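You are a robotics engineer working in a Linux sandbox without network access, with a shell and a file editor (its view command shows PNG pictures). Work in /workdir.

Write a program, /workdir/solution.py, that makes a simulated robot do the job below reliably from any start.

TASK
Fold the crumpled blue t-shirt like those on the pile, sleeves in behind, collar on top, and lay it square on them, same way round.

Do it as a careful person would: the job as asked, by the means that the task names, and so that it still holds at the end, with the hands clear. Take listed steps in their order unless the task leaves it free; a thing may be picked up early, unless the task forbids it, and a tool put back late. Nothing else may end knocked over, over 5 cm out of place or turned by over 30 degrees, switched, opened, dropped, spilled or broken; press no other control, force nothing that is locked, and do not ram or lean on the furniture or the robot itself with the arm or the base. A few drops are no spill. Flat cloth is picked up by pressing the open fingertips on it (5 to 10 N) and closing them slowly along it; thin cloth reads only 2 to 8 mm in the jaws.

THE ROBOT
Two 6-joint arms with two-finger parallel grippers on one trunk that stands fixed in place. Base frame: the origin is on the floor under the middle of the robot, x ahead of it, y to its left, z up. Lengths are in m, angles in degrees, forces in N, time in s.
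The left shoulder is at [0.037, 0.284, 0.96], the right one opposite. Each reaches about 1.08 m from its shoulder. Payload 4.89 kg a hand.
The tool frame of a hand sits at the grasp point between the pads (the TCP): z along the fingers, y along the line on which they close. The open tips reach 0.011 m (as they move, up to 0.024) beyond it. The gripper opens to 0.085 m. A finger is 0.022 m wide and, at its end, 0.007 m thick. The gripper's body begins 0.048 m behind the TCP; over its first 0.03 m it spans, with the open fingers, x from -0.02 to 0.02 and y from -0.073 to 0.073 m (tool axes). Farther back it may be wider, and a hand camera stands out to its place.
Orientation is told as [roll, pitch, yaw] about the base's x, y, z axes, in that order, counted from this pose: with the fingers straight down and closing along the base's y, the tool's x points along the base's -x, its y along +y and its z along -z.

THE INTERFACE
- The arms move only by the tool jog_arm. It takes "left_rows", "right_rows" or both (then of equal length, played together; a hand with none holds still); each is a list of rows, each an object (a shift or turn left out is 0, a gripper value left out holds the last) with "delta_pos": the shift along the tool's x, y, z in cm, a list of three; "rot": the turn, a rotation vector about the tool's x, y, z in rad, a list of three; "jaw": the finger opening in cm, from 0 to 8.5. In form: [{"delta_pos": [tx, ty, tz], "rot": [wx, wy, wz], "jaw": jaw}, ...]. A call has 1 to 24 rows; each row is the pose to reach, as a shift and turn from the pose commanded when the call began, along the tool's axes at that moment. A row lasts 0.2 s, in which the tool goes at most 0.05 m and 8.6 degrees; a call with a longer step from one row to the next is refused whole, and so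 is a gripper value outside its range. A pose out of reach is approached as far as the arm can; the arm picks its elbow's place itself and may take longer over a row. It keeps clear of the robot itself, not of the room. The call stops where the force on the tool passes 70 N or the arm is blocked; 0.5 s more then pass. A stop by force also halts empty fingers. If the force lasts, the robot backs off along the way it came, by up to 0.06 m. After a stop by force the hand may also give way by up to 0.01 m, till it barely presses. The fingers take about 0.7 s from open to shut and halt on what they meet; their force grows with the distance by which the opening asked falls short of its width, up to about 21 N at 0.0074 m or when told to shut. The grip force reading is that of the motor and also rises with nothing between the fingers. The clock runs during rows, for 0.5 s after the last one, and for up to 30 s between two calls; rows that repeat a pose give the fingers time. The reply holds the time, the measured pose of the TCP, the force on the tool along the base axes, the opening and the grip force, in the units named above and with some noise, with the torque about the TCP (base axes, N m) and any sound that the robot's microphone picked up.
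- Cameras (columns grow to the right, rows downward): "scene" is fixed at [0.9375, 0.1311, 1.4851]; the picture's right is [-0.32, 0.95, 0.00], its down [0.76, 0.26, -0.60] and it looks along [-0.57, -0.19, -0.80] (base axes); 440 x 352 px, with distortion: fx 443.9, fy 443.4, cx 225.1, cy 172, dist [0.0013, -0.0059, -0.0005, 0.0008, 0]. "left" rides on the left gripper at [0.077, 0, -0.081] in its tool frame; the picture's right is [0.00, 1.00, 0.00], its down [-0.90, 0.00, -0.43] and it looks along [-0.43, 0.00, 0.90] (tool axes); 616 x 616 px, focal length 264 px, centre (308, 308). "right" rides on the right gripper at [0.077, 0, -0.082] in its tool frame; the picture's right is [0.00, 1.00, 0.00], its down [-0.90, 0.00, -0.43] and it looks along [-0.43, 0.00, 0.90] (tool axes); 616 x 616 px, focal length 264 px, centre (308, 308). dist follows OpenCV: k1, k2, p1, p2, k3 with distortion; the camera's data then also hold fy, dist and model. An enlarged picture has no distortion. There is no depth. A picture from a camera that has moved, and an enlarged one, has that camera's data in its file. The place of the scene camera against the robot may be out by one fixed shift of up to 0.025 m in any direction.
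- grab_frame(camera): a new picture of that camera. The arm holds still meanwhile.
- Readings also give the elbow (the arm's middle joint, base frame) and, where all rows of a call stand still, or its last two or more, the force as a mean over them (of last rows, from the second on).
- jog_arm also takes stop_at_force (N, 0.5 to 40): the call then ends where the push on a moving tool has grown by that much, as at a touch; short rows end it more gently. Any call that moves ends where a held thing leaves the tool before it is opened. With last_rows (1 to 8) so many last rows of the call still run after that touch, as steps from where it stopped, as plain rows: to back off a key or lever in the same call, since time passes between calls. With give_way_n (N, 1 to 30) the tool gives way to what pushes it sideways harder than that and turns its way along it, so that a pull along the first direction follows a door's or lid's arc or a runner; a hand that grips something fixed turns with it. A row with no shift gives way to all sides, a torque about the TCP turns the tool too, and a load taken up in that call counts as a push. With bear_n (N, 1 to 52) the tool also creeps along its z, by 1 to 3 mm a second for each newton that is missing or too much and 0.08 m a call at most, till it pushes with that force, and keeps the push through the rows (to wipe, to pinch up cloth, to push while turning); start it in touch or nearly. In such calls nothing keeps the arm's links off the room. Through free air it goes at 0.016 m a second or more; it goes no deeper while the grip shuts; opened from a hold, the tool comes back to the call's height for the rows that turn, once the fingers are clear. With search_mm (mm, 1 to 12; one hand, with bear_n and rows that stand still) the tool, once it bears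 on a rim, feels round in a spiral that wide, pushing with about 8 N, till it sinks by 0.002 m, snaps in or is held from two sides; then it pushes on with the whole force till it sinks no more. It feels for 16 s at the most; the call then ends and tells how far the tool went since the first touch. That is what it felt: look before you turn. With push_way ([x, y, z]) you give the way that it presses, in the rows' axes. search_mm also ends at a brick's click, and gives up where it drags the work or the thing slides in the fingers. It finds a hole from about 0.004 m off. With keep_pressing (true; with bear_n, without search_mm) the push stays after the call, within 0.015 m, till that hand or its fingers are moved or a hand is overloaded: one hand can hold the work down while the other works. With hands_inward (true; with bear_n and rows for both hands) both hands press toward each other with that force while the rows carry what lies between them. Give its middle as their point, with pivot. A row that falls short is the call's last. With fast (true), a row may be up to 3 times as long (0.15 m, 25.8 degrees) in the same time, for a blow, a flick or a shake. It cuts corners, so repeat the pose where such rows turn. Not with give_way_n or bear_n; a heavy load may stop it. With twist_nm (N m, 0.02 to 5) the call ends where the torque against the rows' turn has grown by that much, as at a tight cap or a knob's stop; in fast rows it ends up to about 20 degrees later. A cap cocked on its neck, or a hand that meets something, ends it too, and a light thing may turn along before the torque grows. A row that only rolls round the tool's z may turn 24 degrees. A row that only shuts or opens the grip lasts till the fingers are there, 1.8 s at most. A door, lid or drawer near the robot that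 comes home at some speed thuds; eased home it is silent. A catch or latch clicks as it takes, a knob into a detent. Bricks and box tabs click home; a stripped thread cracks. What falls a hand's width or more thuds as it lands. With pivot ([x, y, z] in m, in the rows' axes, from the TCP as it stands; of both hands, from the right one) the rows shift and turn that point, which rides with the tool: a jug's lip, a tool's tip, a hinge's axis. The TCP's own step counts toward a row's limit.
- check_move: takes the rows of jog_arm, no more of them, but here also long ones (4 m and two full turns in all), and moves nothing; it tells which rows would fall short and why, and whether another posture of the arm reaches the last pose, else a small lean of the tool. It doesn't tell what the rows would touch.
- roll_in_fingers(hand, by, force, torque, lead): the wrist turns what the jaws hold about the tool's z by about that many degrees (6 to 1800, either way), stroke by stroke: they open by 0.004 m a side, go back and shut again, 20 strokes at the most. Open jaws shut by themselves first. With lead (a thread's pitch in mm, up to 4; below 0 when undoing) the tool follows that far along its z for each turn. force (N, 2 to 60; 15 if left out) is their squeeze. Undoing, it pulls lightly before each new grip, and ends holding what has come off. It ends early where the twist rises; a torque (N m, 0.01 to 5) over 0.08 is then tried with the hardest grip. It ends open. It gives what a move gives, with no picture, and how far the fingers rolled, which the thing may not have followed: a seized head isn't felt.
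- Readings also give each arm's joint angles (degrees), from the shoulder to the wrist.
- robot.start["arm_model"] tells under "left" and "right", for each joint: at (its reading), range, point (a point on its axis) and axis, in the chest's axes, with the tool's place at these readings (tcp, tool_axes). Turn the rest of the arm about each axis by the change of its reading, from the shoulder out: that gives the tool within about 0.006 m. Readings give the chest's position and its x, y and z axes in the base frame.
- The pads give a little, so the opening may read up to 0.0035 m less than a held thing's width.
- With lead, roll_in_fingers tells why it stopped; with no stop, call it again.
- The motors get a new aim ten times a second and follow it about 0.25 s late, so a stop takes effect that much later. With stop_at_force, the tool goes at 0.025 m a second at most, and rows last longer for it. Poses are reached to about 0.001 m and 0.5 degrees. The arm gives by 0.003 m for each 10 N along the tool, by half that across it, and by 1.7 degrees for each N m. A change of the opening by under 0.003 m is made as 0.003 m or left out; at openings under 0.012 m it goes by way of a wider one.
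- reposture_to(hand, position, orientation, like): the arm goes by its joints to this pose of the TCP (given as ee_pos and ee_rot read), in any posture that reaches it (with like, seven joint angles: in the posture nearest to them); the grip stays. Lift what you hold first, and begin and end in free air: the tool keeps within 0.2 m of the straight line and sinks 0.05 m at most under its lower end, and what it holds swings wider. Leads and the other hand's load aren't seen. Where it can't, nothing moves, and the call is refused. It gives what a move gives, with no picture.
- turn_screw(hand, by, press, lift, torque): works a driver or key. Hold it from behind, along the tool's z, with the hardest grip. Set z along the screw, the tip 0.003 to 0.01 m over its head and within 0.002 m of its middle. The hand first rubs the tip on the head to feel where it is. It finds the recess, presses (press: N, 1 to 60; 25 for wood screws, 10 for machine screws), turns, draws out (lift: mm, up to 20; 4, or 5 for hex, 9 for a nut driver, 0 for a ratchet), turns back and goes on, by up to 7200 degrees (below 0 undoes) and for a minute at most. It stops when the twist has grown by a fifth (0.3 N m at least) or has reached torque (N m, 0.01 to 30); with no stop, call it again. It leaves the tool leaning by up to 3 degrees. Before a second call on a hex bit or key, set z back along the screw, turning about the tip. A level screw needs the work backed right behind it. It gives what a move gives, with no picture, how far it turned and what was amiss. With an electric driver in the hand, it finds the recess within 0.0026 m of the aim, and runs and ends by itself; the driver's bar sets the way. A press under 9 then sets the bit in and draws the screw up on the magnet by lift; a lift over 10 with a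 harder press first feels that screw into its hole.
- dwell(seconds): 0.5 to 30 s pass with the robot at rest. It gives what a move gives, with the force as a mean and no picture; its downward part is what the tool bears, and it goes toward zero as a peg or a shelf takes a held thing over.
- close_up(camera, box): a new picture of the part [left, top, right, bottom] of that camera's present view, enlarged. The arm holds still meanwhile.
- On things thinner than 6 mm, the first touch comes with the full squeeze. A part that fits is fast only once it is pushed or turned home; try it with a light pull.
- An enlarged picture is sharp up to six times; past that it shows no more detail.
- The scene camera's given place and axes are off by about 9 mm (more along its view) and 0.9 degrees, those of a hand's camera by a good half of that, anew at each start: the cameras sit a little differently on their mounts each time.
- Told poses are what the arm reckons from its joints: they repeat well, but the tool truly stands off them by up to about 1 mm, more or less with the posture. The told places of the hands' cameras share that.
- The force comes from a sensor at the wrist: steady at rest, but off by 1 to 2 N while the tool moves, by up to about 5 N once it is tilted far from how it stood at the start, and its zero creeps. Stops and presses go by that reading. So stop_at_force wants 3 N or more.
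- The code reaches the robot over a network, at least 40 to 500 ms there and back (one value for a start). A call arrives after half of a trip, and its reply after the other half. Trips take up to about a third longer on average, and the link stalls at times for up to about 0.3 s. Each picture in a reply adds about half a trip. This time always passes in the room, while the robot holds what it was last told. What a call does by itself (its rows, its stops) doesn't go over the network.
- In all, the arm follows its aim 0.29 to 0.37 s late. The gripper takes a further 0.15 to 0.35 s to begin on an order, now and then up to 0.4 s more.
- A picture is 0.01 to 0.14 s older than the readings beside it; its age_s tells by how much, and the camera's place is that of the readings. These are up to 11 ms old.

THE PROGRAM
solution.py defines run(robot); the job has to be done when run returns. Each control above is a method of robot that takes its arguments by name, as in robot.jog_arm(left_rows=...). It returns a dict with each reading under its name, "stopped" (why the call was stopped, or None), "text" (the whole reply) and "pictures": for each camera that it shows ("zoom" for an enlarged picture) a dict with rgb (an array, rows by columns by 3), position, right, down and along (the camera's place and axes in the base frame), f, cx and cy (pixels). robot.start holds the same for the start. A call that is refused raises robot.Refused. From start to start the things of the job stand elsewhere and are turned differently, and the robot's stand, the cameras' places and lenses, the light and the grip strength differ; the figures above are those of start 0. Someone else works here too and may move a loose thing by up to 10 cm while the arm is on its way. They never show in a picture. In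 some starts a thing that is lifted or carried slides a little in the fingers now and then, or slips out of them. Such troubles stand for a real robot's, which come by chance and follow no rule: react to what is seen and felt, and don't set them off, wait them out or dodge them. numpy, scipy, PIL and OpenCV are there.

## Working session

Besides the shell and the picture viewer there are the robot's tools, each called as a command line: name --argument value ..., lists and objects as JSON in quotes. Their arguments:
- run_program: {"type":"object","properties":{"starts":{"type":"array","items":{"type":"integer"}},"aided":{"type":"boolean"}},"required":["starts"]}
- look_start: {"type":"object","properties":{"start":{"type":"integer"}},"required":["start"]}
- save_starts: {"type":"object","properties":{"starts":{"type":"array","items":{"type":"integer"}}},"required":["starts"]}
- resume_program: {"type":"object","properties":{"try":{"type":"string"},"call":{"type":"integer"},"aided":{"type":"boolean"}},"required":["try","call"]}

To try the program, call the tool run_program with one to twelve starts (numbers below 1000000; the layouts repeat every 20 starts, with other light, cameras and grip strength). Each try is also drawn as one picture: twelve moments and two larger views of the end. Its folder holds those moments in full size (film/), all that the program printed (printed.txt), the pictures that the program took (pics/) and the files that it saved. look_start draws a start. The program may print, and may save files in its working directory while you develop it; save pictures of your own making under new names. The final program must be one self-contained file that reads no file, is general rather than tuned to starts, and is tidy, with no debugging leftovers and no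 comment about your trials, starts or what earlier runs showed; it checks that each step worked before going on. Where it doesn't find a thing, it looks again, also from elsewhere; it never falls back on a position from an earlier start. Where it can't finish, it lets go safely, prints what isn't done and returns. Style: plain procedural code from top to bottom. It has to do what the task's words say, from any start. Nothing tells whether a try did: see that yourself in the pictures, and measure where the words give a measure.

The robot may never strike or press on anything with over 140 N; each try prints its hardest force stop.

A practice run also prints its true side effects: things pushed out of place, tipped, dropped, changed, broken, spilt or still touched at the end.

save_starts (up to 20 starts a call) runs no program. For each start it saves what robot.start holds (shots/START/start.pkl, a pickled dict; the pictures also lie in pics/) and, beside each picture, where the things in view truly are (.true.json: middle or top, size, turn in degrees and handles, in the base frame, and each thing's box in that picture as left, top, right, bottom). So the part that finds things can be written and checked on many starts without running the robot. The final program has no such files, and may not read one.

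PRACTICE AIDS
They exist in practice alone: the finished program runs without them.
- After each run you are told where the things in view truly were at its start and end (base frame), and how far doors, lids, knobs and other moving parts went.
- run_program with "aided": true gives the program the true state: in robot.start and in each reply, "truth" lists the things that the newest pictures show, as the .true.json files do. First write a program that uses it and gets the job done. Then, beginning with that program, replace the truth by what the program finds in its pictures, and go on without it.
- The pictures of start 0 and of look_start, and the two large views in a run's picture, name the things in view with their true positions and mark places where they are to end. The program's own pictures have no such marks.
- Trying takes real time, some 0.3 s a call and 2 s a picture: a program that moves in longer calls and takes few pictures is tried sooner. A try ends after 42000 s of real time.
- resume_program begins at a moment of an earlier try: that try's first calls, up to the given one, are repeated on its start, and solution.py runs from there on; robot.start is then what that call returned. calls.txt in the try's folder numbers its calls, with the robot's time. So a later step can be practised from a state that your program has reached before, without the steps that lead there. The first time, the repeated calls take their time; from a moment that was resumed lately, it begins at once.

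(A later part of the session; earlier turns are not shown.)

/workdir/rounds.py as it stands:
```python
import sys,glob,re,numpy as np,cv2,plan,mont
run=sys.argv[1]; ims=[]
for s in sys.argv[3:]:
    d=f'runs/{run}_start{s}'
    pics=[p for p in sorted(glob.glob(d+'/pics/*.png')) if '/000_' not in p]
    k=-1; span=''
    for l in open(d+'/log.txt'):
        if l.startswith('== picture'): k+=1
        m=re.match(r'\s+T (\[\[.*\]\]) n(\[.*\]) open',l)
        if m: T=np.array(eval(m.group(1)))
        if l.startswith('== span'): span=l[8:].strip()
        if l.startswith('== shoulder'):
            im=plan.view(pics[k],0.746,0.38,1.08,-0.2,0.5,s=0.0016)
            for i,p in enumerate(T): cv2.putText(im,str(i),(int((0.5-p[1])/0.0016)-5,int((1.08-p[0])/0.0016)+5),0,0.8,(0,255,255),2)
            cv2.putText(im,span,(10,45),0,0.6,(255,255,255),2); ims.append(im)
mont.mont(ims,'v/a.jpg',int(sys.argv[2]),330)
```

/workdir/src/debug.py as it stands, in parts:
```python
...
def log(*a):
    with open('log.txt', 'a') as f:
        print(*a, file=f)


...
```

View /workdir/v/a.jpg

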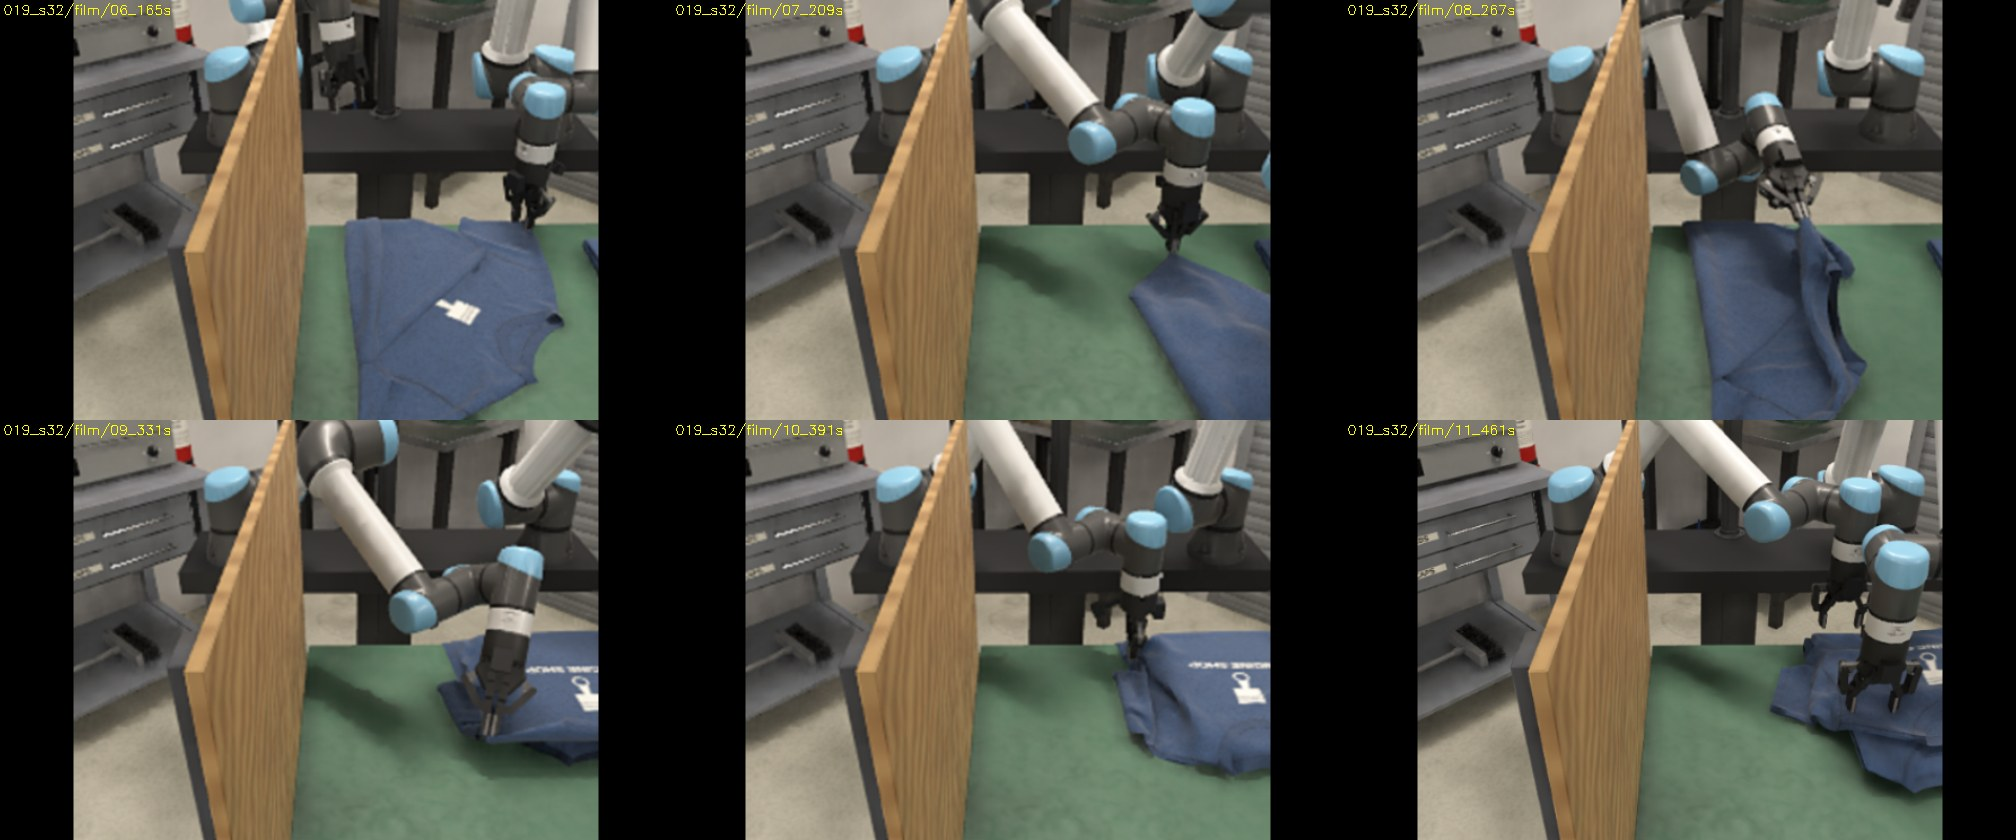

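```bash
cd /workdir && cat > t28.py <<'EOF'
import re,sys,numpy as np
for a in sys.argv[1:]:
    run,s=a.split(':'); n=0; print(a)
    rows=[]
    for l in open(f'runs/{run}_start{s}/log.txt'):
        if l.startswith('== shoulder'):
            n+=1
            if n==2: print('   ',l.strip()); break
        if n<1: continue
        m=re.match(r'#(\d+) t=([\d.]+).* l:(\[[^\]]*\]) a(\(.*?\)) F(\[.*?\]) w([\d.]+) .* r:(\[[^\]]*\]) a\S+ F(\[.*?\]) w([\d.]+)',l)
        if m: cur=m
        t=re.match(r'\s+T (\[\[.*\]\]) n(\[.*\]) open',l)
        if t:
            T=np.array(eval(t[1])); N=np.array(eval(t[2])); L=np.array(eval(cur[3]))
            if abs(L[2]-1.56)<0.01 or L[0]>0.9 and (not rows or np.linalg.norm(L-rows[-1][0])>0.02 or abs(float(cur[6])-rows[-1][1])>9 or np.linalg.norm(np.array(eval(cur[7]))-rows[-1][2])>0.15):
                print('   #%s'%cur[1],L.round(2),cur[4],'F',cur[5],cur[8],'w',cur[6],cur[9],'d',np.linalg.norm(np.vstack([T,N])-L,axis=1).round(2),'s3',T[3])
                rows.append((L,float(cur[6]),np.array(eval(cur[7]))))
        if l.startswith('== pinch left'): print('   ',l.strip())
EOF
python3 t28.py 019:24 019:25 019:27 019:26 017:1
```

```text
019:24
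    == pinch left [0.686 0.063] ((-60.0), (0.0)) z 0.0034
   #11 [0.48 0.18 1.56] (-60,40) F [-0.2, 0.2, -1.4] [-0.3, 0.4, -0.3] w 2.4 85.2 d [0.54 0.77 0.69 0.03 0.38] s3 [0.495 0.174 1.532]
   #12 [0.97 0.27 1.02] (-10,60) F [0.1, -0.3, -0.5] [0.3, -0.8, -0.2] w 2.4 85.2 d [0.3  0.52 0.4  0.03 0.28] s3 [0.993 0.274 1.004]
   #13 [0.97 0.27 1.02] (-10,60) F [-0.6, 0.7, -0.7] [0.4, 1.6, 0.2] w 2.4 35.2 d [0.3  0.52 0.4  0.03 0.28] s3 [0.993 0.274 1.004]
   #20 [0.94 0.38 1.2 ] (-20,40) F [-0.9, 0.3, -1.1] [-0.2, -0.8, -1.9] w 2.4 3.2 d [0.51 0.53 0.61 0.03 0.38] s3 [0.956 0.383 1.176]
   #21 [0.94 0.38 1.2 ] (-20,40) F [-2.9, -1.2, -1.1] [2.0, -0.1, -1.1] w 2.4 3.6 d [0.52 0.75 0.66 0.03 0.38] s3 [0.955 0.382 1.176]
   #22 [0.92 0.58 1.3 ] (-10,40) F [-2.0, -0.6, -1.6] [1.6, -1.5, -2.2] w 2.4 3.2 d [0.52 0.72 0.68 0.03 0.37] s3 [0.936 0.587 1.277]
   #23 [ 0.97 -0.07  0.79] (-20,40) F [-2.1, 0.2, -0.7] [2.1, -0.4, -0.7] w 2.4 3.2 d [0.49 0.73 0.63 0.03 0.32] s3 [ 0.99  -0.066  0.77 ]
   #24 [ 0.97 -0.07  0.79] (-20,40) F [-0.6, 0.3, -0.4] [0.1, -0.8, -0.1] w 85.2 85.2 d [0.49 0.65 0.63 0.03 0.32] s3 [ 0.965 -0.092  0.799]
   #25 [ 0.96 -0.07  0.86] (-20,40) F [-0.8, 0.4, -0.4] [-0.1, -0.4, -0.8] w 85.2 85.2 d [0.49 0.66 0.63 0.04 0.33] s3 [ 0.945 -0.095  0.871]
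    == shoulder [ 0.652 -0.008] 46.6 0.0053 0
019:25
    == pinch left [0.701 0.047] ((-70.0), (0.0)) z 0.0085
   #11 [0.48 0.18 1.56] (-60,40) F [2.4, 1.7, 0.4] [-0.5, 0.0, -0.1] w 2.9 85.3 d [0.42 0.64 0.6  0.04 0.32] s3 [0.485 0.175 1.523]
   #12 [0.97 0.27 1.02] (-10,60) F [4.0, 2.4, -0.7] [0.1, -0.3, -0.5] w 2.5 85.3 d [0.28 0.4  0.35 0.04 0.3 ] s3 [0.987 0.267 0.985]
   #13 [0.97 0.27 1.02] (-10,60) F [4.4, 2.3, -0.6] [1.0, -0.5, 0.3] w 2.5 35.3 d [0.28 0.4  0.35 0.04 0.3 ] s3 [0.987 0.267 0.985]
   #18 [0.94 0.38 1.2 ] (-20,40) F [2.2, 1.4, -0.6] [0.9, 0.5, -2.1] w 2.5 2.2 d [0.41 0.41 0.52 0.04 0.33] s3 [0.945 0.377 1.162]
   #19 [0.94 0.38 1.2 ] (-20,40) F [0.3, 0.4, -0.6] [2.4, 1.6, -1.5] w 2.9 2.2 d [0.41 0.67 0.57 0.04 0.33] s3 [0.944 0.376 1.162]
   #20 [0.92 0.58 1.3 ] (-30,50) F [2.3, 2.6, -0.2] [1.5, 1.2, -2.5] w 2.5 1.4 d [0.41 0.65 0.58 0.04 0.33] s3 [0.93  0.573 1.263]
   #21 [ 0.92 -0.07  0.79] (-30,30) F [-1.0, 2.0, 0.8] [1.9, 0.6, -1.2] w 2.5 1.4 d [0.38 0.66 0.52 0.04 0.28] s3 [ 0.922 -0.07   0.757]
   #22 [ 0.92 -0.07  0.79] (-30,30) F [1.6, 1.3, 0.6] [-0.4, -0.2, -0.1] w 85.3 85.3 d [0.37 0.57 0.52 0.03 0.28] s3 [ 0.921 -0.067  0.763]
   #23 [ 0.92 -0.07  0.87] (-30,30) F [1.8, 2.0, 0.7] [-0.3, 0.4, -0.8] w 85.3 85.3 d [0.38 0.58 0.53 0.1  0.29] s3 [ 0.921 -0.067  0.763]
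    == shoulder [ 0.727 -0.028] 53.4 0.005 0
019:27
    == pinch left [0.687 0.059] ((-70.0), (0.0)) z 0.0034
   #11 [0.48 0.18 1.56] (-60,40) F [0.3, -0.6, -0.8] [-0.1, -0.5, 0.0] w 2.4 85.3 d [0.53 0.76 0.69 0.04 0.38] s3 [0.488 0.168 1.527]
   #12 [0.97 0.27 1.02] (-10,60) F [0.9, 0.3, 0.8] [0.1, -0.1, -0.3] w 2.0 85.3 d [0.3  0.51 0.39 0.03 0.28] s3 [0.992 0.274 0.993]
   #13 [0.97 0.27 1.02] (-10,60) F [0.9, 0.3, 0.5] [0.0, -0.1, 0.4] w 2.0 34.9 d [0.3  0.51 0.39 0.03 0.28] s3 [0.992 0.273 0.994]
   #18 [0.94 0.38 1.2 ] (-20,40) F [0.7, 0.0, -0.5] [0.4, 0.4, -1.4] w 2.0 3.6 d [0.5  0.5  0.59 0.03 0.38] s3 [0.952 0.382 1.168]
   #19 [0.94 0.38 1.2 ] (-20,40) F [-2.1, -1.4, -0.6] [2.6, 0.6, -1.1] w 2.0 3.6 d [0.51 0.73 0.65 0.03 0.38] s3 [0.951 0.381 1.168]
   #20 [0.92 0.58 1.3 ] (-10,40) F [-1.1, -0.8, -0.3] [2.1, -0.4, -1.3] w 2.0 3.6 d [0.51 0.7  0.66 0.03 0.37] s3 [0.931 0.586 1.268]
   #21 [ 0.97 -0.07  0.79] (-20,41) F [-1.7, -0.1, 0.2] [2.2, 0.1, -0.6] w 2.0 3.6 d [0.48 0.72 0.59 0.03 0.31] s3 [ 0.982 -0.065  0.767]
   #22 [ 0.97 -0.07  0.79] (-20,40) F [0.3, 0.4, 0.5] [0.6, 0.1, -0.4] w 85.3 85.3 d [0.49 0.66 0.59 0.07 0.31] s3 [ 0.926 -0.121  0.766]
   #23 [ 0.96 -0.07  0.87] (-20,40) F [1.2, -0.2, 0.3] [0.3, -0.3, -0.3] w 85.3 85.3 d [0.49 0.66 0.59 0.12 0.33] s3 [ 0.926 -0.121  0.766]
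    == shoulder [ 0.653 -0.02 ] 46.5 0.0053 0
019:26
    == pinch left [0.686 0.065] ((-60.0), (0.0)) z 0.0033
   #15 [0.48 0.18 1.56] (-60,40) F [-1.2, 2.0, -1.6] [-0.2, 0.1, -0.7] w 2.8 85.3 d [0.55 0.78 0.7  0.03 0.37] s3 [0.495 0.156 1.551]
   #16 [0.97 0.27 1.02] (-10,60) F [-1.7, 2.2, 0.2] [-0.2, 0.3, -0.4] w 2.8 85.3 d [0.35 0.51 0.37 0.03 0.29] s3 [0.997 0.266 1.019]
   #17 [0.97 0.27 1.02] (-10,60) F [-1.4, 1.6, -0.1] [0.0, 0.1, -0.3] w 2.8 35.1 d [0.35 0.51 0.37 0.03 0.29] s3 [0.997 0.266 1.02 ]
   #27 [0.94 0.38 1.2 ] (-20,40) F [-0.5, 1.2, -0.8] [0.7, 1.8, -2.9] w 2.8 2.4 d [0.52 0.54 0.58 0.03 0.37] s3 [0.965 0.371 1.19 ]
   #28 [0.94 0.38 1.2 ] (-20,40) F [-3.3, 0.7, -1.3] [2.6, 2.7, -2.7] w 2.8 2.4 d [0.52 0.79 0.65 0.03 0.37] s3 [0.964 0.37  1.19 ]
   #29 [0.92 0.58 1.3 ] (-10,40) F [-2.5, 1.2, -1.1] [2.1, 2.6, -2.8] w 2.8 2.4 d [0.52 0.77 0.67 0.03 0.37] s3 [0.946 0.576 1.29 ]
   #30 [ 0.98 -0.07  0.8 ] (-20,40) F [-2.5, 2.7, 0.8] [0.7, 0.3, -0.4] w 2.8 2.4 d [0.5  0.77 0.63 0.03 0.31] s3 [ 1.    -0.081  0.787]
   #31 [ 0.98 -0.07  0.8 ] (-20,40) F [-0.9, 1.3, 0.2] [-0.4, 0.3, -0.6] w 85.3 84.8 d [0.49 0.67 0.63 0.05 0.31] s3 [ 0.995 -0.101  0.763]
   #32 [ 0.97 -0.07  0.87] (-20,40) F [-0.7, 1.9, -0.2] [-0.2, 0.5, -0.2] w 85.3 84.8 d [0.5  0.66 0.63 0.11 0.33] s3 [ 0.995 -0.101  0.763]
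    == shoulder [ 0.648 -0.001] 50.6 0.0033 0
017:1
    == pinch left [0.702 0.051] ((-70.0), (0.0)) z 0.0065
   #11 [0.48 0.18 1.56] (-60,40) F [1.3, -0.9, -1.6] [-0.4, 0.5, -0.3] w 2.7 85.3 d [0.41 0.65 0.63 0.03 0.34] s3 [0.485 0.167 1.532]
   #12 [0.97 0.27 1.02] (-9,61) F [0.2, -2.2, 0.0] [0.3, -0.6, -0.4] w 2.3 85.3 d [0.28 0.42 0.33 0.03 0.28] s3 [0.994 0.267 1.003]
   #13 [0.97 0.27 1.02] (-9,61) F [-0.1, -2.5, 0.1] [0.1, -2.2, -1.3] w 2.3 35.7 d [0.28 0.42 0.33 0.03 0.28] s3 [0.994 0.267 1.003]
   #18 [0.94 0.38 1.2 ] (-20,40) F [-0.1, -1.4, -0.4] [0.5, -1.0, -0.6] w 2.3 2.1 d [0.41 0.42 0.53 0.03 0.35] s3 [0.952 0.375 1.173]
   #19 [0.94 0.38 1.2 ] (-20,40) F [-2.3, -2.7, -0.3] [1.8, -0.4, -0.7] w 2.3 2.1 d [0.41 0.67 0.58 0.03 0.35] s3 [0.952 0.375 1.173]
   #20 [0.92 0.58 1.3 ] (-30,50) F [-1.1, -1.7, 0.3] [1.5, 0.4, -0.3] w 2.3 2.1 d [0.41 0.65 0.6  0.03 0.35] s3 [0.934 0.571 1.278]
   #21 [ 0.93 -0.07  0.79] (-30,30) F [-1.4, -1.1, 0.2] [2.6, -0.2, -0.5] w 2.3 2.1 d [0.38 0.66 0.54 0.03 0.3 ] s3 [ 0.934 -0.074  0.767]
   #22 [ 0.93 -0.07  0.79] (-30,30) F [-0.1, -0.6, 0.4] [0.5, -0.3, -0.1] w 84.8 85.3 d [0.39 0.56 0.54 0.03 0.29] s3 [ 0.913 -0.088  0.771]
   #23 [ 0.92 -0.07  0.87] (-30,30) F [0.3, -0.7, 0.4] [0.5, -0.5, -0.5] w 84.8 85.3 d [0.4  0.6  0.55 0.1  0.31] s3 [ 0.914 -0.087  0.771]
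    == shoulder [0.704 0.007] 49.4 0.0033 0
```

```bash
cd /workdir && python3 rounds.py 019 7 31 32 33 34 35
```

```text
(no output)
```

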